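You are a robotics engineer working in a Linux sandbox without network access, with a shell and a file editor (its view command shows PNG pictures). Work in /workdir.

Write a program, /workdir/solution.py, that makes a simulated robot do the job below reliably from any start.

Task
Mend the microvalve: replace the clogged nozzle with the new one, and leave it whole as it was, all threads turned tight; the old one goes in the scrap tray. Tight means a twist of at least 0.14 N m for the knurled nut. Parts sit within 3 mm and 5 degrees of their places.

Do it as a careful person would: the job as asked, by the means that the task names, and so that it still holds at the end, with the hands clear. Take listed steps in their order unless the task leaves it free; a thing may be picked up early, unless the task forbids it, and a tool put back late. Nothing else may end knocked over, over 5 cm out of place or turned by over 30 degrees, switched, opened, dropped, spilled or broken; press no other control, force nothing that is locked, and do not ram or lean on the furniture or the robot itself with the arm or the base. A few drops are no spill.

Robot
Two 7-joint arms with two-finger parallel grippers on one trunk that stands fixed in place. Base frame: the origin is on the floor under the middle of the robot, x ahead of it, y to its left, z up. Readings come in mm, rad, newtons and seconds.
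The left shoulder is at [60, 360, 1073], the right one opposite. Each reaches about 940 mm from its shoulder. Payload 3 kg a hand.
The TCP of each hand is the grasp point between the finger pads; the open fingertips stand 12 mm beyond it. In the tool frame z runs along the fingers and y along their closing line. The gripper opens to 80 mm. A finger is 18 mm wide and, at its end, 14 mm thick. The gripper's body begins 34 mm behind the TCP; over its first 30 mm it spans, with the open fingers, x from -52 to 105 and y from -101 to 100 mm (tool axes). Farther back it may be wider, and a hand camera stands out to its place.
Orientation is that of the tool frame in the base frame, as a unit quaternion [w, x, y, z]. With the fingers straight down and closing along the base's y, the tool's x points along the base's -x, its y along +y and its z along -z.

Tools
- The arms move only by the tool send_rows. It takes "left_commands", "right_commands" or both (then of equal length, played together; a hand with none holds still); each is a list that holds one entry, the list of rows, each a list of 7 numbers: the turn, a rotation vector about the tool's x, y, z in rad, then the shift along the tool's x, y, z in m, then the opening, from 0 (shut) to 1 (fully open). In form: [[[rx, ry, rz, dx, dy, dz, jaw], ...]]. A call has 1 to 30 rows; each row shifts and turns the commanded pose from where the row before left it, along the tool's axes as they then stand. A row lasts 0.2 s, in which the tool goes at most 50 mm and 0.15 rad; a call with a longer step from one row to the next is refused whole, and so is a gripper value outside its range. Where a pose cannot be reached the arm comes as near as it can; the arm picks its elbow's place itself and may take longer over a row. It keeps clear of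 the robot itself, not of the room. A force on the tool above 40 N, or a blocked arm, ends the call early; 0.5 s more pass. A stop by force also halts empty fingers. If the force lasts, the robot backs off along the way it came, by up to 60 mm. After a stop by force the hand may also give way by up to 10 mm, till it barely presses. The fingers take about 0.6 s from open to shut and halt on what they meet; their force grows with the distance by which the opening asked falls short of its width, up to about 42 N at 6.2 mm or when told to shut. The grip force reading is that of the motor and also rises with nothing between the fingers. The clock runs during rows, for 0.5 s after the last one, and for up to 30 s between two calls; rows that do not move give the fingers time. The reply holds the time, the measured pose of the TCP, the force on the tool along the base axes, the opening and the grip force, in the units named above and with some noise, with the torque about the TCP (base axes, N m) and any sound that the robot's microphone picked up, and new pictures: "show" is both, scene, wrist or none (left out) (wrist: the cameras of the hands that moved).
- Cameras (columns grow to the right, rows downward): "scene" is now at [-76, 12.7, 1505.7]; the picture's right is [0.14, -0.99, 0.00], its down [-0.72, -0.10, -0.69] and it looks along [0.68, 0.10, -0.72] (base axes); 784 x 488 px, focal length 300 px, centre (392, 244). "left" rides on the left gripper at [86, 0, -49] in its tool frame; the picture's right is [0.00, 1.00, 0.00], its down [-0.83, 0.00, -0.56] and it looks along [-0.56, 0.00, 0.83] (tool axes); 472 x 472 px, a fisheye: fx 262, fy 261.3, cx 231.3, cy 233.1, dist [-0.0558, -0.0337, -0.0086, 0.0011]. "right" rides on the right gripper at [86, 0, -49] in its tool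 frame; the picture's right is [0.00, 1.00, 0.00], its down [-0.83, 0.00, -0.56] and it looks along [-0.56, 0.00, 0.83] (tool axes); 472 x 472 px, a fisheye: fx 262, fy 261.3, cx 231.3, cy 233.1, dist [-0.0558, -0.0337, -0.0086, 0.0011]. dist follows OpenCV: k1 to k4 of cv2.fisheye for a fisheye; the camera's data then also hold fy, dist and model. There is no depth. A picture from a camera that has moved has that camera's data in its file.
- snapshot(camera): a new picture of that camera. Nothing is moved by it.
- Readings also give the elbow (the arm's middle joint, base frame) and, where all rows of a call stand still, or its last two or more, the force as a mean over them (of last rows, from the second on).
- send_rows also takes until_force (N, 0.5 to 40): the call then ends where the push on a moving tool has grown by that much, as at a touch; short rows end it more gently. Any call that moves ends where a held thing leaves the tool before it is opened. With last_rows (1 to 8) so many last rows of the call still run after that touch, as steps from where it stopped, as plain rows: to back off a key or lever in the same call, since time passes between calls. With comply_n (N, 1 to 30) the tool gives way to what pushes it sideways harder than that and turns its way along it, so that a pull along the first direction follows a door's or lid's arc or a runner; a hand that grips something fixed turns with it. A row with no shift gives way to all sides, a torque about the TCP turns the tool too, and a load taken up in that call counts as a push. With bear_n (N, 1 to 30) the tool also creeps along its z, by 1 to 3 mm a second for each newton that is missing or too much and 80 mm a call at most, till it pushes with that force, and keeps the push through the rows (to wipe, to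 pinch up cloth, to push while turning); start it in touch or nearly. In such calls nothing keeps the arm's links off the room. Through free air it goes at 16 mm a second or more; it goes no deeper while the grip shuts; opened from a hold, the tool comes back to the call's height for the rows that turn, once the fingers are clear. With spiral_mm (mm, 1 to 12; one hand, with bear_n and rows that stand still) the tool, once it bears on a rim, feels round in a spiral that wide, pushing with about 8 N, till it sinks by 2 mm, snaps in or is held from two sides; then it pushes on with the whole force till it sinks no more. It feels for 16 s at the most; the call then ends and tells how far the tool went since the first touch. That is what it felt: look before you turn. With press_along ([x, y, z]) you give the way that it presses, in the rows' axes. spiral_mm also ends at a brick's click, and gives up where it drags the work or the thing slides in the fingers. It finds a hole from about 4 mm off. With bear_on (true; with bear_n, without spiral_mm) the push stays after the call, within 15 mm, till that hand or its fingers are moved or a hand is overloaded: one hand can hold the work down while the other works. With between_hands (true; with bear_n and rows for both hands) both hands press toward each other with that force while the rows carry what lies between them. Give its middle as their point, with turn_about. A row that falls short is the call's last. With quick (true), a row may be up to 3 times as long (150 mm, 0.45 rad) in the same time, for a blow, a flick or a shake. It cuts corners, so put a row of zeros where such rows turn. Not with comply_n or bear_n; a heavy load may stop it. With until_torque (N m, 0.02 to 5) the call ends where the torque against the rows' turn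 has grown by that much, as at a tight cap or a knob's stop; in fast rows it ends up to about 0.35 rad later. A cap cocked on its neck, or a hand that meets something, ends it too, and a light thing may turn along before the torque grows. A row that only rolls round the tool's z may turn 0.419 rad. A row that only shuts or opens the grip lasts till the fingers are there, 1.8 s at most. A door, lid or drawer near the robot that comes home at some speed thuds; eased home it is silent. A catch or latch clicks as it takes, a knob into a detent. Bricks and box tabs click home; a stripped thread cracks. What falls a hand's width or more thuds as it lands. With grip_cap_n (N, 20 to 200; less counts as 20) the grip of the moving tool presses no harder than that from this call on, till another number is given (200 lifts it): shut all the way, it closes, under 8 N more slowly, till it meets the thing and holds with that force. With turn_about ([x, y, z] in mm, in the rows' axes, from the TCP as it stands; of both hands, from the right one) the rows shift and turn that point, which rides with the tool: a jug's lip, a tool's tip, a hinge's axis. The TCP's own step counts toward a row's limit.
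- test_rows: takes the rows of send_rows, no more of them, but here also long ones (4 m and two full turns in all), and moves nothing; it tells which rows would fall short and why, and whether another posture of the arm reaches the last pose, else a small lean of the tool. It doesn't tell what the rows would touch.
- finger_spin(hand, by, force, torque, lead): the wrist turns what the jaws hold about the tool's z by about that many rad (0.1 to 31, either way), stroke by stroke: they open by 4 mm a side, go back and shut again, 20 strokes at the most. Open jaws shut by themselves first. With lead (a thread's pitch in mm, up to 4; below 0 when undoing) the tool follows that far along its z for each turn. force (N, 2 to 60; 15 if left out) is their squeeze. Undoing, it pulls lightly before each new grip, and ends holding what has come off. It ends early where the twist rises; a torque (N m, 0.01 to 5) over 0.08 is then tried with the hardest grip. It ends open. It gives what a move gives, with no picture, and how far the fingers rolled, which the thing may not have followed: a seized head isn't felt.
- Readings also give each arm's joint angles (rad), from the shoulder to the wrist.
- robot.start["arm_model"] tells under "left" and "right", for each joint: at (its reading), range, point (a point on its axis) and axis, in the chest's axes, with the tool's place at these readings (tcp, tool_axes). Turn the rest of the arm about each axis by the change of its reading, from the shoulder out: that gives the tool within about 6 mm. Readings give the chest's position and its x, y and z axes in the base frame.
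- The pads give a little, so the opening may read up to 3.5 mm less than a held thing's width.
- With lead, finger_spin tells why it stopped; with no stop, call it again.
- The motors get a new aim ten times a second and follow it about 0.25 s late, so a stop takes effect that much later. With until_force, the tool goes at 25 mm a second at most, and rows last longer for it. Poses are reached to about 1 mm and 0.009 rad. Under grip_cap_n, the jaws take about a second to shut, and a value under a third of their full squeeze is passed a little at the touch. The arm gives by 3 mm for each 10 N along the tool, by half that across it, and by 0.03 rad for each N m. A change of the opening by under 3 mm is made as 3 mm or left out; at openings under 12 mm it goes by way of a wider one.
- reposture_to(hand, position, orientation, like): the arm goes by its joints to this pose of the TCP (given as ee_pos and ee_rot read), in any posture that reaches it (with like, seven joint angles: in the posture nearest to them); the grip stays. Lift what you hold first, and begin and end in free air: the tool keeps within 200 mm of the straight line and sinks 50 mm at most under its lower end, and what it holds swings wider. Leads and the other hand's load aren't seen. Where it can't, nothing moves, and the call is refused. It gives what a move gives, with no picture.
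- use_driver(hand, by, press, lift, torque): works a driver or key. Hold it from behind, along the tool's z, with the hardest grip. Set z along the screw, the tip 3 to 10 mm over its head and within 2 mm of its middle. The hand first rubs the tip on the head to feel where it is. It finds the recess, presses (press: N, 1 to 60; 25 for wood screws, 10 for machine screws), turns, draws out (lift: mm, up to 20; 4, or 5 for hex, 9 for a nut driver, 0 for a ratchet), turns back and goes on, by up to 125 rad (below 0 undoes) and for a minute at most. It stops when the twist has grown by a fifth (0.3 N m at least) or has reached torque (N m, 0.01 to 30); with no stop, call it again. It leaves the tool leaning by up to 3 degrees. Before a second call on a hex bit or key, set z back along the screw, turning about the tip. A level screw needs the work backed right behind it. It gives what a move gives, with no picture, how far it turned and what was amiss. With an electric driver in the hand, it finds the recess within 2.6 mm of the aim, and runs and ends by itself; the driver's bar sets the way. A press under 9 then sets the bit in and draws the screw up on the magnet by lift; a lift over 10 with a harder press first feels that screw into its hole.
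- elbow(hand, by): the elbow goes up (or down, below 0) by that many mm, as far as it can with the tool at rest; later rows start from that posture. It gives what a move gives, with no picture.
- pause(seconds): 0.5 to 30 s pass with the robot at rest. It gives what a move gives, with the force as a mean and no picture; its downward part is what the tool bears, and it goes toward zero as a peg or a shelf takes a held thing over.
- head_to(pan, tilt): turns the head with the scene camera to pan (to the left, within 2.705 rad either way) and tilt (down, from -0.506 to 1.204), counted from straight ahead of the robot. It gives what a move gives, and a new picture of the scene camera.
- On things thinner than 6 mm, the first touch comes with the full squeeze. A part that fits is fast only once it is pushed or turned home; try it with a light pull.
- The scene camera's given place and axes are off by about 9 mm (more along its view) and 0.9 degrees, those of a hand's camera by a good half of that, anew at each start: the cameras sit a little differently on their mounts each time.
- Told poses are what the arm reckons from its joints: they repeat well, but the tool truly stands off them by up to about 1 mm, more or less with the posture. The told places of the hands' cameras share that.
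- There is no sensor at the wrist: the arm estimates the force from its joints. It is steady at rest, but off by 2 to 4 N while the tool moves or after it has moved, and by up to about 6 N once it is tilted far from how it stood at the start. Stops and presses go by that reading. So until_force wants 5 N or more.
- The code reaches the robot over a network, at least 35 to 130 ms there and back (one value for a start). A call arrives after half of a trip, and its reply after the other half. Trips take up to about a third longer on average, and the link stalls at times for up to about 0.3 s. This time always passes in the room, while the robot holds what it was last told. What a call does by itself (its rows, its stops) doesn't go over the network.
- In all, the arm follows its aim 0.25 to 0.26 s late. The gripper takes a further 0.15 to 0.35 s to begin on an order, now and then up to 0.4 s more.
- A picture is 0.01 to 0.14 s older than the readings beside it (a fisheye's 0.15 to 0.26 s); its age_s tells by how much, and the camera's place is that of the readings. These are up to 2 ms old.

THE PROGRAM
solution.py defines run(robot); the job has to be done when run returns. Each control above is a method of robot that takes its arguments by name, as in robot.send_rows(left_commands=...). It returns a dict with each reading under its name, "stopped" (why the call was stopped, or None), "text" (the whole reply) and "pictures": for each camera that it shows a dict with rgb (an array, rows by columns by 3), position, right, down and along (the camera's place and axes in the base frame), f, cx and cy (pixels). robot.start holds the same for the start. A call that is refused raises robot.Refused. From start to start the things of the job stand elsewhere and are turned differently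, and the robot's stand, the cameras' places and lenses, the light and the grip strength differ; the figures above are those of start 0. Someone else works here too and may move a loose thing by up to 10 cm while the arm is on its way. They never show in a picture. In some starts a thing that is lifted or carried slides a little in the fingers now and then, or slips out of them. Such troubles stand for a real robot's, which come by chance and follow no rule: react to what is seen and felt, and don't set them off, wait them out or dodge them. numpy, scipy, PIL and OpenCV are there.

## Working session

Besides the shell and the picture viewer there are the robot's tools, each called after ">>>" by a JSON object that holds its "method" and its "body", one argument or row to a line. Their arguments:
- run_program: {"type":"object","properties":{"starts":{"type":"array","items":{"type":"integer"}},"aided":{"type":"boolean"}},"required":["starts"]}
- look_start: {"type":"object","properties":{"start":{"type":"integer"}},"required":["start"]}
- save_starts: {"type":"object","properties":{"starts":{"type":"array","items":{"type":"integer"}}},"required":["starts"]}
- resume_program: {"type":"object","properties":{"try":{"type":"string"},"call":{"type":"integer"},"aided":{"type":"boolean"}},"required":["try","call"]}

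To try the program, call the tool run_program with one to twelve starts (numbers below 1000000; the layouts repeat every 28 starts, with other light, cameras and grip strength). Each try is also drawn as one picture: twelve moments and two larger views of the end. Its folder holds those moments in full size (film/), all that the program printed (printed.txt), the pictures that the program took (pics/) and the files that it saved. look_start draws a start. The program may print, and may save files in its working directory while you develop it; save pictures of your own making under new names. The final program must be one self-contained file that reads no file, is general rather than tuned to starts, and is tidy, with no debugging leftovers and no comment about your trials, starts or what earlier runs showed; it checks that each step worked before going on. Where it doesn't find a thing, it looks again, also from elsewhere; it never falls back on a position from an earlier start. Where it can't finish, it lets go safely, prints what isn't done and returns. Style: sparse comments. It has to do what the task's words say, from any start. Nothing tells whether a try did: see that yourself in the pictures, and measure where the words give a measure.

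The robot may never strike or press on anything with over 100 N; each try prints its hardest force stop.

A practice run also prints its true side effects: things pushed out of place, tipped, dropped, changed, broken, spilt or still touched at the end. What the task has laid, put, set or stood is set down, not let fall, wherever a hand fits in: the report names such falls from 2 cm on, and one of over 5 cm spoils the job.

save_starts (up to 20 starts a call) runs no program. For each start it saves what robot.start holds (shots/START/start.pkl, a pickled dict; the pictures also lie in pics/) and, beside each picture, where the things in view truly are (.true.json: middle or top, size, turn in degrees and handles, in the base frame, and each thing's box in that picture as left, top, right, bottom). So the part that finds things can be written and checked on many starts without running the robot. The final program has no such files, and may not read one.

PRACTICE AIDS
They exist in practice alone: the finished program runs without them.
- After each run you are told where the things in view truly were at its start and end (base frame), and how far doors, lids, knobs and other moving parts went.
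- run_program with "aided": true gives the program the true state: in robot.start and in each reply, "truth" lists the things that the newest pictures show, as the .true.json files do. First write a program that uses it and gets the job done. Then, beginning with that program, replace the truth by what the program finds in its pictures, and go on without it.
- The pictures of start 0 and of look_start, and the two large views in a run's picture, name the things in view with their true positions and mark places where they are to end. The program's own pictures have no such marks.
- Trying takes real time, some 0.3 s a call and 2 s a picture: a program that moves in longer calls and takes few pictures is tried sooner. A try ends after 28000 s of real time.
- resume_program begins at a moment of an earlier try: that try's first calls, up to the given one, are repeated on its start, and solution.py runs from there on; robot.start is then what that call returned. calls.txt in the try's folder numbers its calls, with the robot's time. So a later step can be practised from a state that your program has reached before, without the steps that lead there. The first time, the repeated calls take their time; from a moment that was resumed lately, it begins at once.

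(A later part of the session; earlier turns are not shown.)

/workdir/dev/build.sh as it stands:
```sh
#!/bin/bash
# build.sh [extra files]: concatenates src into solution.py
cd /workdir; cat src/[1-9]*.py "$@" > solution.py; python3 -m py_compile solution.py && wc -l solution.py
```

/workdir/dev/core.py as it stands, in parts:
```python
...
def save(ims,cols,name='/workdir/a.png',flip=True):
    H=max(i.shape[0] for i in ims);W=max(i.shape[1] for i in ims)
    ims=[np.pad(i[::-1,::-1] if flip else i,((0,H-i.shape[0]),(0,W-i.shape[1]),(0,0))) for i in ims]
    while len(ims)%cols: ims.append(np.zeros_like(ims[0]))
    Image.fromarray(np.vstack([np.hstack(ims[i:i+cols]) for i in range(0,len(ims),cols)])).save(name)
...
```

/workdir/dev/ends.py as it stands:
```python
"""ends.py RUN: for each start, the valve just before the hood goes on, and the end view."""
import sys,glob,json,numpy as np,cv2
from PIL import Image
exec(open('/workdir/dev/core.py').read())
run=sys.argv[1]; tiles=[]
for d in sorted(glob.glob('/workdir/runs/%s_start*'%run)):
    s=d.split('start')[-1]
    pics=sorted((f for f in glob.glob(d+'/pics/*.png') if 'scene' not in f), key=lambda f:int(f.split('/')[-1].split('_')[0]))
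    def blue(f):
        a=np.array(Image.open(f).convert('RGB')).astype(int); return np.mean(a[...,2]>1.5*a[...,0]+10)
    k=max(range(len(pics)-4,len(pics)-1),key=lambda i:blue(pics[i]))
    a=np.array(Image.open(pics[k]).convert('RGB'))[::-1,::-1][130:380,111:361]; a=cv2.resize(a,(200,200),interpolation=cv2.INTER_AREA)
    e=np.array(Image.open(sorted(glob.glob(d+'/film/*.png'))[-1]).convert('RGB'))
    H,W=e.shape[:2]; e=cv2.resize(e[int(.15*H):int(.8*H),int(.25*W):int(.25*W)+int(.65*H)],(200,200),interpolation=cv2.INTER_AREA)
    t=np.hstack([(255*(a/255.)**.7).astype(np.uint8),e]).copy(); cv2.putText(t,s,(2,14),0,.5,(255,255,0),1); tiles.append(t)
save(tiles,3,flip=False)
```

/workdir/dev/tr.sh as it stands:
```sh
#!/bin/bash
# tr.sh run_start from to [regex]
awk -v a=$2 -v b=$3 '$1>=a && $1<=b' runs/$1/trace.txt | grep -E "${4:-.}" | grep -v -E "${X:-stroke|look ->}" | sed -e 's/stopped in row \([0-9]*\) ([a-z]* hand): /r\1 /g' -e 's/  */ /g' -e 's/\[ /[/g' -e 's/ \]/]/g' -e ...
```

```bash
cd /workdir; N=75 W=125 dev/tr.sh 065_start688 0 1810 'DROP|> (locate|drag|put_aside|take_off|put_on|unscrew)|measure.*m0\.[3-9]|STOP|grasp.*False|confirm.*False' | awk '{$1=$1};1'
```

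```text
15 measure scrap tray (v1,v2) [91.4 -133.2 8.8] -> (0.9,<[93.4 -133.8 11.] y16 t0@16>) m0.87 err[8.8 1.5 -11.3] dyaw0 tt0
68 measure scrap tray (v3,v4) [91.7 -132.2 8.8] -> (0.9,<[93.8 -132.9 11.] y16 t0@16>) m0.88 err[0.2 -0.6 -0.7] dyaw-0 tt0
68 > take_off hood
83 > put_aside R
91 NOTE DROP hood <[-107.5 -46.8 79.2] h52 p12>
97 > locate hood
105 measure hood (v9,v10) [-116.7 -27.3 19.2] -> (1.0,<[-115.7 -24.7 22.8] y-119 t90@151>) m0.96 err[-1.3 -0.9 -0.9] dyaw0 t
118 > unscrew nut
231 > put_aside R
242 > unscrew nut
358 > put_aside R
363 NOTE DROP nut <[-58.2 -1.1 119.9] h-146 p-19>
368 > locate nut
698 confirm scrap tray v71 -> False <[97.6 -132.9 11.] y15 t0@15> err[3. -3.3 -0.7] dyaw-1 tt0
745 confirm scrap tray v78 -> False <[97.6 -132.9 11.] y15 t0@15> err[3. -3.3 -0.7] dyaw-1 tt0
783 measure nut (v82,v83,v84) [-328. -94.8 7.] -> (0.6,<[-339.9 -94.6 7.] h-139 p-0>) m0.61 err[-1.3 0.3 -0.7] dyaw10 tt180
783 > take_off heater plate
795 > put_aside R
806 > take_off clogged nozzle
822 NOTE DROP clogged nozzle <[85.4 5.9 145.3] h173 p-17>
828 > locate clogged nozzle
834 measure clogged nozzle (v86,v87) [189.9 22.1 11.6] -> (0.5,<[195.1 24.4 14.5] y-105 t90@75>) m0.53 err[0.1 -0. 0.8] dyaw
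840 measure clogged nozzle (v86,v87,v88) [189.9 22.1 11.6] -> (0.6,<[195.3 23.5 14.5] y-108 t90@72>) m0.63 err[-0.4 -0.7 0.8
870 > locate clogged nozzle
877 measure clogged nozzle (v91,v92) [95.9 -137.9 11.6] -> (0.7,<[95.5 -137.8 18.5] y-103 t0@-103>) m0.68 err[-6. -3.2 6.8]
881 > put_on new nozzle
881 > locate new nozzle
890 measure new nozzle (v94,v95) [161.6 62.6 11.6] -> (0.9,<[159.3 63.7 20.5] y-142 t0@-142>) m0.87 err[-0.4 0.1 -0.2] dyaw2
908 NOTE DROP new nozzle <[-69.5 36.8 101.2] h120 p-13>
913 > locate new nozzle
922 measure new nozzle (v97,v98) [-95.3 39.8 11.6] -> (0.9,<[-97.8 48.3 8.3] y77 t101@100>) m0.91 err[-1.1 -0. -0.4] dyaw1 t
936 confirm hood v99 -> False <[-115.3 -28.5 22.8] y-116 t90@154> err[7.2 4.2 -0.9] dyaw11 tt90
936 > locate hood
944 measure hood (v100,v101) [-120.5 -38.7 19.2] -> (1.0,<[-118.5 -37.7 22.8] y-127 t90@143>) m0.98 err[-1.5 -0.1 -0.9] dyaw
970 > put_aside R
991 > locate hood
1000 measure hood (v105,v106) [235.5 -166.8 19.2] -> (0.9,<[250.9 -190.5 44.8] y-151 t90@29>) m0.91 err[-0.5 -0.4 -0.9] dyaw
1014 > locate new nozzle
1024 measure new nozzle (v109,v110) [-97.4 39.7 11.6] -> (0.9,<[-97.7 48.2 7.3] y77 t101@99>) m0.95 err[-1. -0.2 -1.4] dyaw1
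1024 > drag_free new nozzle
1065 > locate new nozzle
1073 measure new nozzle (v111,v112) [-95.8 41. 11.6] -> (0.8,<[-96.7 46.6 9.8] y-175 t90@95>) m0.83 err[-1.5 0. 1.1] dyaw30
1097 > put_aside R
1117 > locate new nozzle
1124 measure new nozzle (v114,v115) [-89.1 -180.6 11.6] -> (0.8,<[-90.5 -177.6 9.8] y-179 t90@91>) m0.81 err[-0.7 -0.8 1.1]
1138 > put_aside R
1149 > locate new nozzle
1157 measure new nozzle (v117,v118) [-89.1 -175.3 11.6] -> (1.0,<[-90.2 -173.5 14.5] y-135 t0@-135>) m0.98 err[-0.5 -0.1 -0.
1183 > put_on heater plate
1211 > put_on nut
1228 > put_aside R
1251 > locate nut
1266 measure nut (v126,v127,v128) [203.3 -46.8 7.] -> (0.5,<[207.7 -52.1 10.3] y-3 t90@-3>) m0.49 err[-1.1 0. -0.5] dyaw27 t
1285 > put_aside R
1298 > locate nut
1315 measure nut (v130,v131,v132) [189.3 -53.2 7.] -> (0.6,<[189.3 -52.3 7.] y41 t0@0>) m0.58 err[-1.2 -0.1 -0.7] dyaw-7 tt0
1495 > put_on nut
1675 > put_on hood
1689 > put_aside R
1701 > locate hood
1724 measure hood (v138,v139) [265.2 -63.6 19.2] -> (0.8,<[267.5 -71. 23.] y45 t0@-135>) m0.76 err[-0.2 0.3 -1.7] dyaw-0 tt0
1793 confirm clogged nozzle v142 -> False <[95.5 -137.8 18.5] y-103 t0@-103> err[-6. -3.2 6.8] dyaw0 tt103
```

```bash
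cd /workdir; rm -rf src_v3; cp -r src src_v3; dev/build.sh; grep -n -E "truth|open\(|pickle|print\(|DEV|start [0-9]" solution.py; md5sum solution.py
```

```text
1935 solution.py
1422:                print(f'The {part.name} slipped out of the fingers.')
1923:                print(f'The {arm.side} hand is not clear: {trouble}.')
1933:            print(f'Stopped: {trouble}. Not done:', ', '.join(name for name, _ in steps[done:]))
b58d66c0bff0e7b3426604285f156038  solution.py
```

>>> {"method": "run_program", "body": {
  "starts": [692,693,694,695,696,697,698,699,700,701,702,703],
  "aided": false
}}

```text
start 692: the program ran to its end; ended at 967 s after 429 calls; force stops 0; side effects: none; picture: runs/066_start692/film.png
truly, at the start (base frame, mm): nozzle middle [466.0, 121.0, 728.0], turned -165.0 degrees; nozzle hood middle [523.0, 40.0, 802.0], turned -90.0 degrees; scrap top [389.0, -117.0, 724.0], turned -69.0 degrees; leaflet middle [723.0, 2.0, 853.0], turned -97.0 degrees; scrap tray middle [389.0, -117.0, 731.0], turned -69.0 degrees
truly, at the end (base frame, mm): nozzle middle [523.0, 40.0, 800.0], turned -31.0 degrees; nozzle hood middle [523.0, 40.0, 802.0], turned -90.0 degrees; clogged nozzle middle [388.0, -117.0, 738.0], turned -90.0 degrees; scrap top [389.0, -117.0, 724.0], turned -69.0 degrees
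The hood slipped out of the fingers.
The nut slipped out of the fingers.
The new nozzle slipped out of the fingers.

start 693: the program ran to its end; ended at 1056 s after 465 calls; force stops 0; side effects: none; picture: runs/066_start693/film.png
truly, at the start (base frame, mm): nozzle middle [679.0, 73.0, 730.0], turned -119.0 degrees; nozzle hood middle [766.0, 45.0, 802.0], turned -45.0 degrees; scrap top [830.0, -150.0, 724.0], turned -29.0 degrees
truly, at the end (base frame, mm): heater plate middle [767.0, 44.0, 800.0], turned -46.0 degrees; nozzle hood middle [766.0, 45.0, 802.0], turned -45.0 degrees; knurled nut middle [745.0, 66.0, 812.0], turned -171.0 degrees; clogged nozzle middle [834.0, -149.0, 738.0], turned -104.0 degrees; scrap top [830.0, -150.0, 724.0], turned -29.0 degrees

start 694: the program ran to its end; ended at 1019 s after 464 calls; force stops 0; side effects: none; picture: runs/066_start694/film.png
truly, at the start (base frame, mm): nozzle middle [608.0, -39.0, 734.0], turned 6.0 degrees; nozzle hood middle [523.0, 40.0, 802.0], turned -90.0 degrees; scrap top [435.0, -155.0, 724.0], turned -124.0 degrees; scrap tray middle [435.0, -155.0, 731.0], turned -124.0 degrees; leaflet middle [769.0, -2.0, 853.0], turned -91.0 degrees
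truly, at the end (base frame, mm): nozzle middle [523.0, 40.0, 800.0], turned -150.0 degrees; nozzle hood middle [523.0, 40.0, 802.0], turned -90.0 degrees; clogged nozzle middle [435.0, -156.0, 738.0], turned -105.0 degrees; scrap top [435.0, -155.0, 724.0], turned -124.0 degrees
The new nozzle slipped out of the fingers.

start 695: the program ran to its end; ended at 875 s after 363 calls; force stops 0; side effects: none; picture: runs/066_start695/film.png
truly, at the start (base frame, mm): nozzle middle [799.0, 54.0, 734.0], turned -45.0 degrees; nozzle hood middle [624.0, 45.0, 802.0], turned -45.0 degrees; scrap top [548.0, -108.0, 724.0], turned -47.0 degrees; scrap tray middle [548.0, -108.0, 731.0], turned -47.0 degrees; leaflet middle [882.0, 217.0, 853.0], turned -57.0 degrees
truly, at the end (base frame, mm): nozzle middle [624.0, 45.0, 800.0], turned 15.0 degrees; nozzle hood middle [624.0, 45.0, 802.0], turned -45.0 degrees; clogged nozzle middle [549.0, -109.0, 738.0], turned -60.0 degrees; scrap top [548.0, -108.0, 724.0], turned -47.0 degrees

start 696: the program ran to its end; ended at 817 s after 332 calls; force stops 0; side effects: none; picture: runs/066_start696/film.png
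truly, at the start (base frame, mm): nozzle middle [645.0, 29.0, 734.0], turned -106.0 degrees; nozzle hood middle [523.0, 40.0, 802.0], turned -90.0 degrees; scrap top [392.0, -115.0, 724.0], turned -29.0 degrees; leaflet middle [798.0, 88.0, 853.0], turned -90.0 degrees; scrap tray middle [392.0, -115.0, 731.0], turned -29.0 degrees
truly, at the end (base frame, mm): nozzle hood middle [523.0, 40.0, 802.0], turned -90.0 degrees; clogged nozzle middle [391.0, -116.0, 738.0], turned -105.0 degrees; scrap top [392.0, -115.0, 724.0], turned -29.0 degrees

start 697: the program ran to its end; ended at 834 s after 344 calls; force stops 0; side effects: none; picture: runs/066_start697/film.png
truly, at the start (base frame, mm): nozzle middle [558.0, -23.0, 734.0], turned -75.0 degrees; nozzle hood middle [589.0, 80.0, 802.0], turned -45.0 degrees; scrap top [634.0, -91.0, 724.0], turned 41.0 degrees; scrap tray middle [634.0, -91.0, 731.0], turned 41.0 degrees; leaflet middle [780.0, 230.0, 853.0], turned -36.0 degrees
truly, at the end (base frame, mm): nozzle middle [589.0, 80.0, 800.0], turned -45.0 degrees; nozzle hood middle [589.0, 80.0, 802.0], turned -45.0 degrees; clogged nozzle middle [636.0, -93.0, 738.0], turned -60.0 degrees; scrap top [634.0, -91.0, 724.0], turned 41.0 degrees

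start 698: the program ran to its end; ended at 864 s after 359 calls; force stops 0; side effects: none; picture: runs/066_start698/film.png
truly, at the start (base frame, mm): nozzle middle [667.0, 114.0, 742.0], turned 29.0 degrees; nozzle hood middle [695.0, 45.0, 802.0], turned -45.0 degrees; scrap top [598.0, -37.0, 724.0], turned -39.0 degrees; scrap tray middle [598.0, -37.0, 731.0], turned -39.0 degrees; leaflet middle [864.0, 248.0, 853.0], turned -65.0 degrees
truly, at the end (base frame, mm): nozzle middle [695.0, 45.0, 800.0], turned 75.0 degrees; nozzle hood middle [695.0, 45.0, 802.0], turned -45.0 degrees; clogged nozzle middle [600.0, -37.0, 738.0], turned -45.0 degrees; scrap top [598.0, -37.0, 724.0], turned -39.0 degrees

start 699: the program ran to its end; ended at 881 s after 364 calls; force stops 0; side effects: none; picture: runs/066_start699/film.png
truly, at the start (base frame, mm): nozzle middle [863.0, -112.0, 734.0], turned 50.0 degrees; nozzle hood middle [660.0, 80.0, 802.0], turned -45.0 degrees; scrap top [688.0, -80.0, 724.0], turned 102.0 degrees; leaflet middle [881.0, 245.0, 853.0], turned -41.0 degrees; scrap tray middle [688.0, -80.0, 731.0], turned 102.0 degrees
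truly, at the end (base frame, mm): nozzle middle [660.0, 80.0, 800.0], turned 75.0 degrees; nozzle hood middle [660.0, 80.0, 802.0], turned -45.0 degrees; clogged nozzle middle [689.0, -80.0, 738.0], turned -60.0 degrees; scrap top [688.0, -80.0, 724.0], turned 102.0 degrees

start 700: the program ran to its end; ended at 802 s after 333 calls; force stops 0; side effects: none; picture: runs/066_start700/film.png
truly, at the start (base frame, mm): nozzle middle [753.0, 30.0, 734.0], turned -81.0 degrees; nozzle hood middle [624.0, 186.0, 802.0], turned -45.0 degrees; scrap top [639.0, 12.0, 724.0], turned 57.0 degrees; scrap tray middle [639.0, 12.0, 731.0], turned 57.0 degrees; leaflet middle [837.0, 326.0, 853.0], turned -47.0 degrees
truly, at the end (base frame, mm): nozzle hood middle [624.0, 186.0, 802.0], turned -45.0 degrees; clogged nozzle middle [639.0, 11.0, 738.0], turned -60.0 degrees; scrap top [639.0, 12.0, 724.0], turned 57.0 degrees

start 701: the program ran to its end; ended at 878 s after 363 calls; force stops 0; side effects: none; picture: runs/066_start701/film.png
truly, at the start (base frame, mm): nozzle middle [580.0, -13.0, 728.0], turned 165.0 degrees; nozzle hood middle [660.0, 9.0, 802.0], turned -45.0 degrees; scrap top [656.0, -159.0, 724.0], turned 111.0 degrees; leaflet middle [736.0, 216.0, 853.0], turned -45.0 degrees; scrap tray middle [656.0, -159.0, 731.0], turned 111.0 degrees
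truly, at the end (base frame, mm): nozzle middle [660.0, 9.0, 800.0], turned -105.0 degrees; nozzle hood middle [660.0, 9.0, 802.0], turned -45.0 degrees; clogged nozzle middle [657.0, -160.0, 738.0], turned -60.0 degrees; scrap top [656.0, -159.0, 724.0], turned 111.0 degrees

start 702: the program ran to its end; ended at 942 s after 413 calls; force stops 0; side effects: none; picture: runs/066_start702/film.png
truly, at the start (base frame, mm): nozzle middle [671.0, 99.0, 728.0], turned -103.0 degrees; nozzle hood middle [624.0, 45.0, 802.0], turned -45.0 degrees; scrap top [593.0, -126.0, 724.0], turned -8.0 degrees; scrap tray middle [593.0, -126.0, 731.0], turned -8.0 degrees; leaflet middle [830.0, 124.0, 853.0], turned -47.0 degrees
truly, at the end (base frame, mm): nozzle middle [624.0, 45.0, 800.0], turned 75.0 degrees; nozzle hood middle [624.0, 45.0, 802.0], turned -45.0 degrees; clogged nozzle middle [594.0, -127.0, 738.0], turned -60.0 degrees; scrap top [593.0, -126.0, 724.0], turned -8.0 degrees; door lever middle [573.0, 801.0, 1021.0], turned to -0.0 degrees (shut 0.0, open 40.0)
truly, parts that move: door lever turns from 0 (shut) to 40 (open) degrees: -0 at the start, -0 to -0 on the way, -0 at the end

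start 703: the program ran to its end; ended at 849 s after 353 calls; force stops 0; side effects: none; picture: runs/066_start703/film.png
truly, at the start (base frame, mm): nozzle middle [812.0, 137.0, 734.0], turned -149.0 degrees; nozzle hood middle [660.0, 151.0, 802.0], turned -45.0 degrees; scrap top [644.0, -12.0, 724.0], turned 12.0 degrees; leaflet middle [800.0, 370.0, 853.0], turned -55.0 degrees; scrap tray middle [644.0, -12.0, 731.0], turned 12.0 degrees
truly, at the end (base frame, mm): nozzle hood middle [660.0, 151.0, 802.0], turned -45.0 degrees; clogged nozzle middle [645.0, -13.0, 738.0], turned -60.0 degrees; scrap top [644.0, -12.0, 724.0], turned 12.0 degrees
```

```bash
cd /workdir; sed -i 's/k=max(range(len(pics)-4,len(pics)-1),key=lambda i:blue(pics\[i\]))/k=max(range(len(pics)-7,len(pics)-1),key=lambda i:blue(pics[i]))/' dev/ends.py; python3 dev/ends.py 066
```

```text
(no output)
```

View /workdir/a.png

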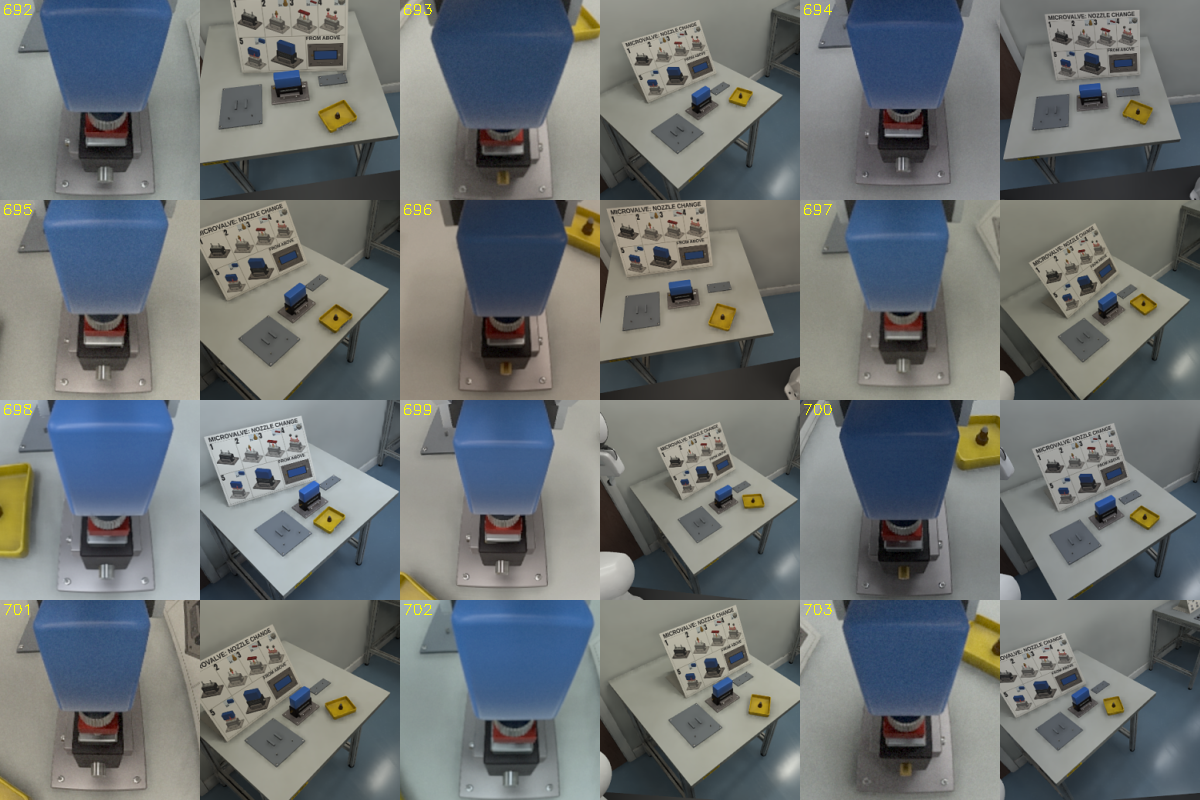

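>>> {"method": "run_program", "body": {
  "starts": [704,705,706,707,708,709,710,711],
  "aided": false
}}

```text
start 704: the program ran to its end; ended at 921 s after 388 calls; force stops 0; side effects: none; picture: runs/067_start704/film.png
truly, at the start (base frame, mm): nozzle middle [504.0, 57.0, 737.0], turned -12.0 degrees; nozzle hood middle [624.0, 45.0, 802.0], turned -45.0 degrees; scrap top [689.0, -137.0, 724.0], turned -69.0 degrees; scrap tray middle [689.0, -137.0, 731.0], turned -69.0 degrees; leaflet middle [854.0, 140.0, 853.0], turned -44.0 degrees
truly, at the end (base frame, mm): nozzle middle [624.0, 45.0, 800.0], turned 15.0 degrees; nozzle hood middle [624.0, 45.0, 802.0], turned -45.0 degrees; clogged nozzle middle [689.0, -109.0, 738.0], turned -66.0 degrees; scrap top [689.0, -137.0, 724.0], turned -69.0 degrees

start 705: the program ran to its end; ended at 878 s after 344 calls; force stops 0; side effects: none; picture: runs/067_start705/film.png
truly, at the start (base frame, mm): nozzle middle [574.0, -402.0, 734.0], turned -37.0 degrees; nozzle hood middle [473.0, -310.0, 802.0], turned -90.0 degrees; scrap top [355.0, -476.0, 724.0], turned 20.0 degrees; scrap tray middle [355.0, -476.0, 731.0], turned 20.0 degrees; leaflet middle [756.0, -403.0, 853.0], turned -107.0 degrees
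truly, at the end (base frame, mm): nozzle middle [473.0, -310.0, 800.0], turned 30.0 degrees; nozzle hood middle [473.0, -310.0, 802.0], turned -90.0 degrees; clogged nozzle middle [356.0, -477.0, 738.0], turned -120.0 degrees; scrap top [355.0, -476.0, 724.0], turned 20.0 degrees; scrap tray middle [355.0, -476.0, 731.0], turned 20.0 degrees

start 706: the program ran to its end; ended at 857 s after 343 calls; force stops 0; side effects: none; picture: runs/067_start706/film.png
truly, at the start (base frame, mm): nozzle middle [797.0, -152.0, 734.0], turned -69.0 degrees; nozzle hood middle [660.0, 80.0, 802.0], turned -45.0 degrees; scrap top [662.0, -81.0, 724.0], turned -110.0 degrees; scrap tray middle [662.0, -81.0, 731.0], turned -110.0 degrees; leaflet middle [854.0, 220.0, 853.0], turned -41.0 degrees
truly, at the end (base frame, mm): nozzle middle [659.0, 80.0, 800.0], turned 15.0 degrees; nozzle hood middle [660.0, 80.0, 802.0], turned -45.0 degrees; clogged nozzle middle [661.0, -81.0, 738.0], turned -60.0 degrees; scrap top [662.0, -81.0, 724.0], turned -110.0 degrees

start 707: the program ran to its end; ended at 868 s after 370 calls; force stops 0; side effects: none; picture: runs/067_start707/film.png
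truly, at the start (base frame, mm): nozzle middle [872.0, -193.0, 734.0], turned -121.0 degrees; nozzle hood middle [660.0, 9.0, 802.0], turned -45.0 degrees; scrap top [753.0, -179.0, 724.0], turned -32.0 degrees; leaflet middle [807.0, 242.0, 853.0], turned -61.0 degrees; scrap tray middle [753.0, -179.0, 731.0], turned -32.0 degrees
truly, at the end (base frame, mm): nozzle middle [660.0, 10.0, 800.0], turned -105.0 degrees; nozzle hood middle [660.0, 9.0, 802.0], turned -45.0 degrees; clogged nozzle middle [755.0, -180.0, 738.0], turned -60.0 degrees; scrap top [753.0, -179.0, 724.0], turned -32.0 degrees
truly, parts that move: door lever turns from 0 (shut) to 40 (open) degrees: -0 at the start, -0 to -0 on the way, -0 at the end

start 708: the program ran to its end; ended at 809 s after 333 calls; force stops 0; side effects: none; picture: runs/067_start708/film.png
truly, at the start (base frame, mm): nozzle middle [480.0, -137.0, 734.0], turned -73.0 degrees; nozzle hood middle [523.0, 140.0, 802.0], turned -90.0 degrees; scrap top [388.0, -61.0, 724.0], turned 168.0 degrees; scrap tray middle [388.0, -61.0, 731.0], turned 168.0 degrees; leaflet middle [775.0, 112.0, 853.0], turned -96.0 degrees
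truly, at the end (base frame, mm): nozzle hood middle [523.0, 140.0, 802.0], turned -90.0 degrees; clogged nozzle middle [388.0, -62.0, 738.0], turned -120.0 degrees; scrap top [388.0, -61.0, 724.0], turned 168.0 degrees

start 709: the program ran to its end; ended at 901 s after 366 calls; force stops 0; side effects: none; picture: runs/067_start709/film.png
truly, at the start (base frame, mm): nozzle middle [859.0, -46.0, 734.0], turned 27.0 degrees; nozzle hood middle [660.0, 9.0, 802.0], turned -45.0 degrees; scrap top [680.0, -170.0, 724.0], turned -168.0 degrees; leaflet middle [776.0, 251.0, 853.0], turned -31.0 degrees; scrap tray middle [680.0, -170.0, 731.0], turned -168.0 degrees
truly, at the end (base frame, mm): nozzle middle [660.0, 9.0, 800.0], turned 75.0 degrees; nozzle hood middle [660.0, 9.0, 802.0], turned -45.0 degrees; clogged nozzle middle [682.0, -171.0, 738.0], turned -60.0 degrees; scrap top [680.0, -170.0, 724.0], turned -168.0 degrees
truly, parts that move: door lever turns from 0 (shut) to 40 (open) degrees: -0 at the start, -0 to -0 on the way, -0 at the end
The heater plate slipped out of the fingers.

start 710: the program ran to its end; ended at 850 s after 358 calls; force stops 0; side effects: none; picture: runs/067_start710/film.png
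truly, at the start (base frame, mm): nozzle middle [765.0, 91.0, 734.0], turned -83.0 degrees; nozzle hood middle [660.0, 80.0, 802.0], turned -45.0 degrees; scrap top [672.0, -97.0, 724.0], turned -34.0 degrees; leaflet middle [811.0, 313.0, 853.0], turned -52.0 degrees; scrap tray middle [672.0, -97.0, 731.0], turned -34.0 degrees
truly, at the end (base frame, mm): nozzle hood middle [660.0, 80.0, 802.0], turned -45.0 degrees; clogged nozzle middle [673.0, -98.0, 738.0], turned -60.0 degrees; scrap top [672.0, -97.0, 724.0], turned -34.0 degrees
The nut slipped out of the fingers.

start 711: the program ran to its end; ended at 882 s after 362 calls; force stops 0; side effects: none; picture: runs/067_start711/film.png
truly, at the start (base frame, mm): nozzle middle [614.0, 147.0, 734.0], turned -167.0 degrees; nozzle hood middle [660.0, 80.0, 802.0], turned -45.0 degrees; scrap top [654.0, -65.0, 724.0], turned -23.0 degrees; scrap tray middle [654.0, -65.0, 731.0], turned -23.0 degrees
truly, at the end (base frame, mm): nozzle middle [660.0, 80.0, 800.0], turned -105.0 degrees; nozzle hood middle [660.0, 80.0, 802.0], turned -45.0 degrees; clogged nozzle middle [656.0, -67.0, 738.0], turned -75.0 degrees; scrap top [654.0, -65.0, 724.0], turned -23.0 degrees
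```

>>> {"method": "run_program", "body": {
  "starts": [712,713,714,715,716,717,718,719],
  "aided": false
}}

```text
start 712: the program ran to its end; ended at 848 s after 364 calls; force stops 0; side effects: none; picture: runs/068_start712/film.png
truly, at the start (base frame, mm): nozzle middle [679.0, 234.0, 734.0], turned 129.0 degrees; nozzle hood middle [624.0, 186.0, 802.0], turned -45.0 degrees; scrap top [598.0, 16.0, 724.0], turned 177.0 degrees; scrap tray middle [598.0, 16.0, 731.0], turned 177.0 degrees
truly, at the end (base frame, mm): nozzle hood middle [624.0, 186.0, 802.0], turned -45.0 degrees; clogged nozzle middle [600.0, 16.0, 738.0], turned -60.0 degrees; scrap top [598.0, 16.0, 724.0], turned 177.0 degrees

start 713: the program ran to its end; ended at 835 s after 333 calls; force stops 0; side effects: none; picture: runs/068_start713/film.png
truly, at the start (base frame, mm): nozzle middle [731.0, -88.0, 734.0], turned 126.0 degrees; nozzle hood middle [660.0, 9.0, 802.0], turned -45.0 degrees; scrap top [609.0, -156.0, 724.0], turned -30.0 degrees; scrap tray middle [609.0, -156.0, 731.0], turned -30.0 degrees; leaflet middle [796.0, 195.0, 853.0], turned -45.0 degrees
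truly, at the end (base frame, mm): nozzle middle [660.0, 9.0, 800.0], turned 134.0 degrees; nozzle hood middle [660.0, 9.0, 802.0], turned -45.0 degrees; clogged nozzle middle [610.0, -157.0, 738.0], turned -60.0 degrees; scrap top [609.0, -156.0, 724.0], turned -30.0 degrees

start 714: the program ran to its end; ended at 808 s after 334 calls; force stops 0; side effects: none; picture: runs/068_start714/film.png
truly, at the start (base frame, mm): nozzle middle [599.0, 233.0, 740.0], turned -77.0 degrees; nozzle hood middle [695.0, 115.0, 802.0], turned -45.0 degrees; scrap top [657.0, -78.0, 724.0], turned -53.0 degrees; leaflet middle [803.0, 335.0, 853.0], turned -53.0 degrees; scrap tray middle [657.0, -78.0, 731.0], turned -53.0 degrees
truly, at the end (base frame, mm): nozzle hood middle [695.0, 115.0, 802.0], turned -45.0 degrees; clogged nozzle middle [659.0, -79.0, 738.0], turned -60.0 degrees; scrap top [657.0, -78.0, 724.0], turned -53.0 degrees

start 715: the program ran to its end; ended at 824 s after 329 calls; force stops 0; side effects: none; picture: runs/068_start715/film.png
truly, at the start (base frame, mm): nozzle middle [550.0, -124.0, 734.0], turned 62.0 degrees; nozzle hood middle [660.0, 9.0, 802.0], turned -45.0 degrees; scrap top [692.0, -149.0, 724.0], turned -13.0 degrees; scrap tray middle [692.0, -149.0, 731.0], turned -13.0 degrees; leaflet middle [862.0, 130.0, 853.0], turned -55.0 degrees
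truly, at the end (base frame, mm): nozzle middle [660.0, 9.0, 800.0], turned 135.0 degrees; nozzle hood middle [660.0, 9.0, 802.0], turned -45.0 degrees; clogged nozzle middle [694.0, -149.0, 738.0], turned -60.0 degrees; scrap top [692.0, -149.0, 724.0], turned -13.0 degrees
truly, parts that move: door lever turns from 0 (shut) to 40 (open) degrees: -0 at the start, -0 to -0 on the way, -0 at the end

start 716: the program ran to its end; ended at 827 s after 339 calls; force stops 0; side effects: none; picture: runs/068_start716/film.png
truly, at the start (base frame, mm): nozzle middle [746.0, 12.0, 740.0], turned 171.0 degrees; nozzle hood middle [589.0, 80.0, 802.0], turned -45.0 degrees; scrap top [560.0, -80.0, 724.0], turned -29.0 degrees; scrap tray middle [560.0, -80.0, 731.0], turned -29.0 degrees; leaflet middle [712.0, 311.0, 853.0], turned -48.0 degrees
truly, at the end (base frame, mm): nozzle middle [589.0, 80.0, 800.0], turned -105.0 degrees; nozzle hood middle [589.0, 80.0, 802.0], turned -45.0 degrees; clogged nozzle middle [563.0, -81.0, 738.0], turned -60.0 degrees; scrap top [560.0, -80.0, 724.0], turned -29.0 degrees

start 717: the program ran to its end; ended at 834 s after 335 calls; force stops 0; side effects: none; picture: runs/068_start717/film.png
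truly, at the start (base frame, mm): nozzle middle [397.0, 42.0, 734.0], turned 84.0 degrees; nozzle hood middle [473.0, 90.0, 802.0], turned -90.0 degrees; scrap top [385.0, -96.0, 724.0], turned -68.0 degrees; scrap tray middle [385.0, -96.0, 731.0], turned -68.0 degrees; leaflet middle [725.0, -14.0, 853.0], turned -102.0 degrees
truly, at the end (base frame, mm): nozzle hood middle [473.0, 90.0, 802.0], turned -90.0 degrees; clogged nozzle middle [386.0, -96.0, 738.0], turned -105.0 degrees; scrap top [385.0, -96.0, 724.0], turned -68.0 degrees

start 718: the program ran to its end; ended at 822 s after 338 calls; force stops 0; side effects: none; picture: runs/068_start718/film.png
truly, at the start (base frame, mm): nozzle middle [745.0, 165.0, 734.0], turned -9.0 degrees; nozzle hood middle [660.0, 80.0, 802.0], turned -45.0 degrees; scrap top [703.0, -68.0, 724.0], turned -158.0 degrees; leaflet middle [853.0, 280.0, 853.0], turned -36.0 degrees; scrap tray middle [703.0, -68.0, 731.0], turned -158.0 degrees
truly, at the end (base frame, mm): nozzle hood middle [660.0, 80.0, 802.0], turned -45.0 degrees; clogged nozzle middle [706.0, -69.0, 738.0], turned -60.0 degrees; scrap top [703.0, -68.0, 724.0], turned -158.0 degrees
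The nut slipped out of the fingers.

start 719: the program ran to its end; ended at 881 s after 355 calls; force stops 0; side effects: none; picture: runs/068_start719/film.png
truly, at the start (base frame, mm): nozzle middle [740.0, 71.0, 734.0], turned 55.0 degrees; nozzle hood middle [660.0, 9.0, 802.0], turned -45.0 degrees; scrap top [691.0, -154.0, 724.0], turned 110.0 degrees; scrap tray middle [691.0, -154.0, 731.0], turned 110.0 degrees
truly, at the end (base frame, mm): nozzle middle [660.0, 9.0, 800.0], turned 75.0 degrees; nozzle hood middle [660.0, 9.0, 802.0], turned -45.0 degrees; clogged nozzle middle [693.0, -155.0, 738.0], turned -60.0 degrees; scrap top [691.0, -154.0, 724.0], turned 110.0 degrees
```

```bash
cd /workdir; md5sum solution.py runs/06[678]_*/solution.py | cut -c1-32 | uniq -c; cat runs/06[678]_*/printed.txt | sort | uniq -c; grep -l slipped runs/06[678]_*/printed.txt | wc -l; sed -i 's/save(tiles,3/save(tiles,int(sys.argv[2]) if len(sys.argv)>2 else 3/' dev/ends.py; python3 dev/ends.py '06[78]' 4
```

```text
     29 b58d66c0bff0e7b3426604285f156038
      1 The heater plate slipped out of the fingers.
      1 The hood slipped out of the fingers.
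      2 The new nozzle slipped out of the fingers.
      3 The nut slipped out of the fingers.
5
```

View /workdir/a.png

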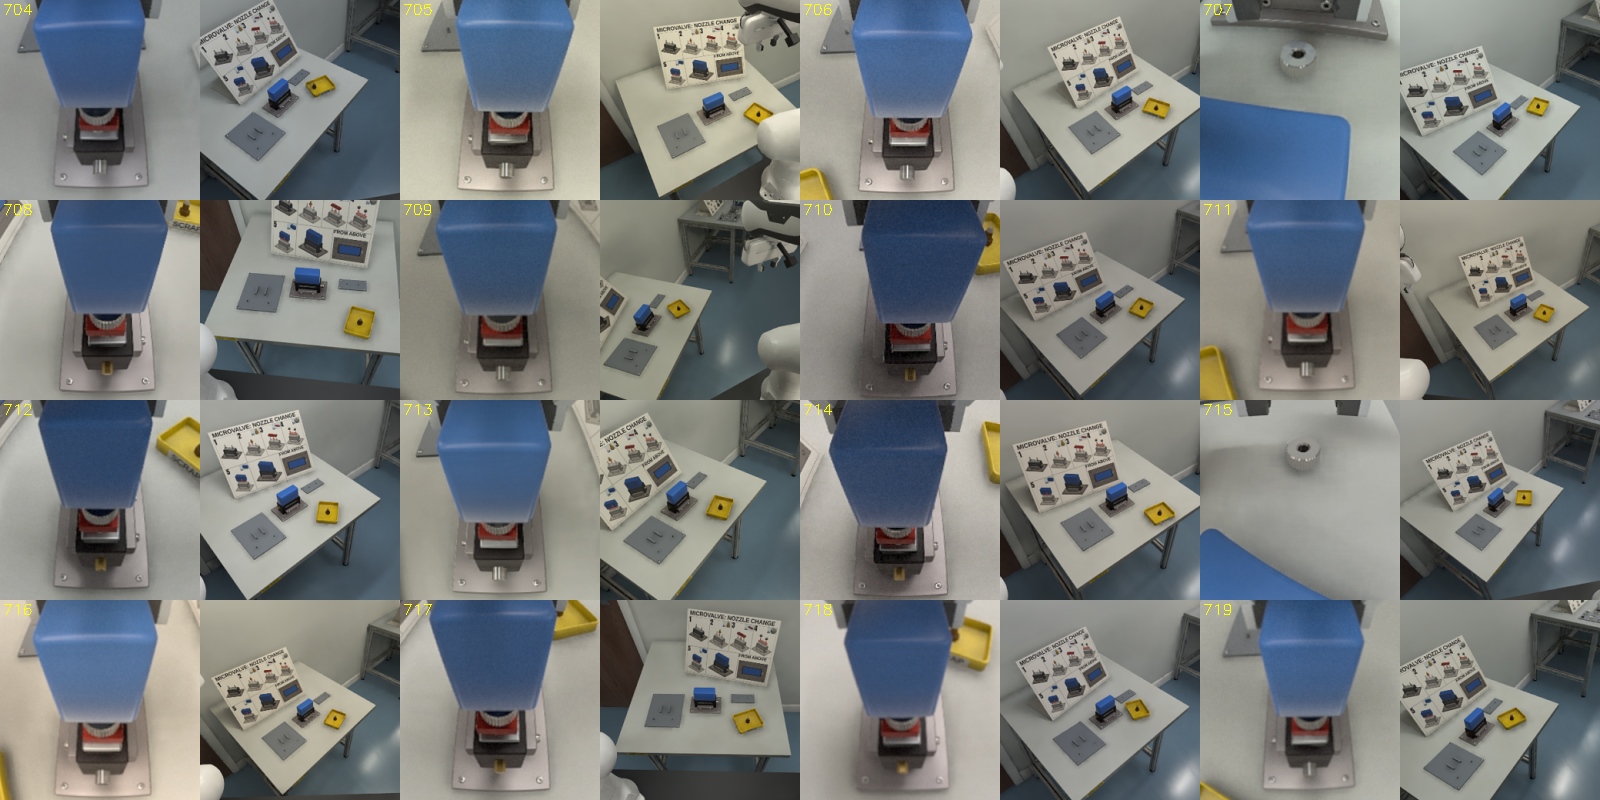

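```bash
cd /workdir; python3 - <<'E'
import glob,numpy as np
from PIL import Image
ims=[]
for d in ('runs/067_start707','runs/068_start715'):
    pics=sorted((f for f in glob.glob(d+'/pics/*.png') if 'scene' not in f), key=lambda f:int(f.split('/')[-1].split('_')[0]))
    ims.append(np.array(Image.open(pics[-2]).convert('RGB'))[::-1,::-1][130:380,111:361])
Image.fromarray(np.hstack(ims)).save('a.png')
E
python3 -m py_compile solution.py && md5sum solution.py
```

```text
b58d66c0bff0e7b3426604285f156038  solution.py
```

View /workdir/a.png

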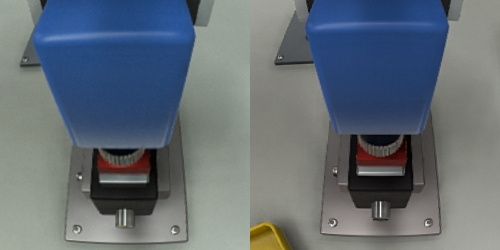

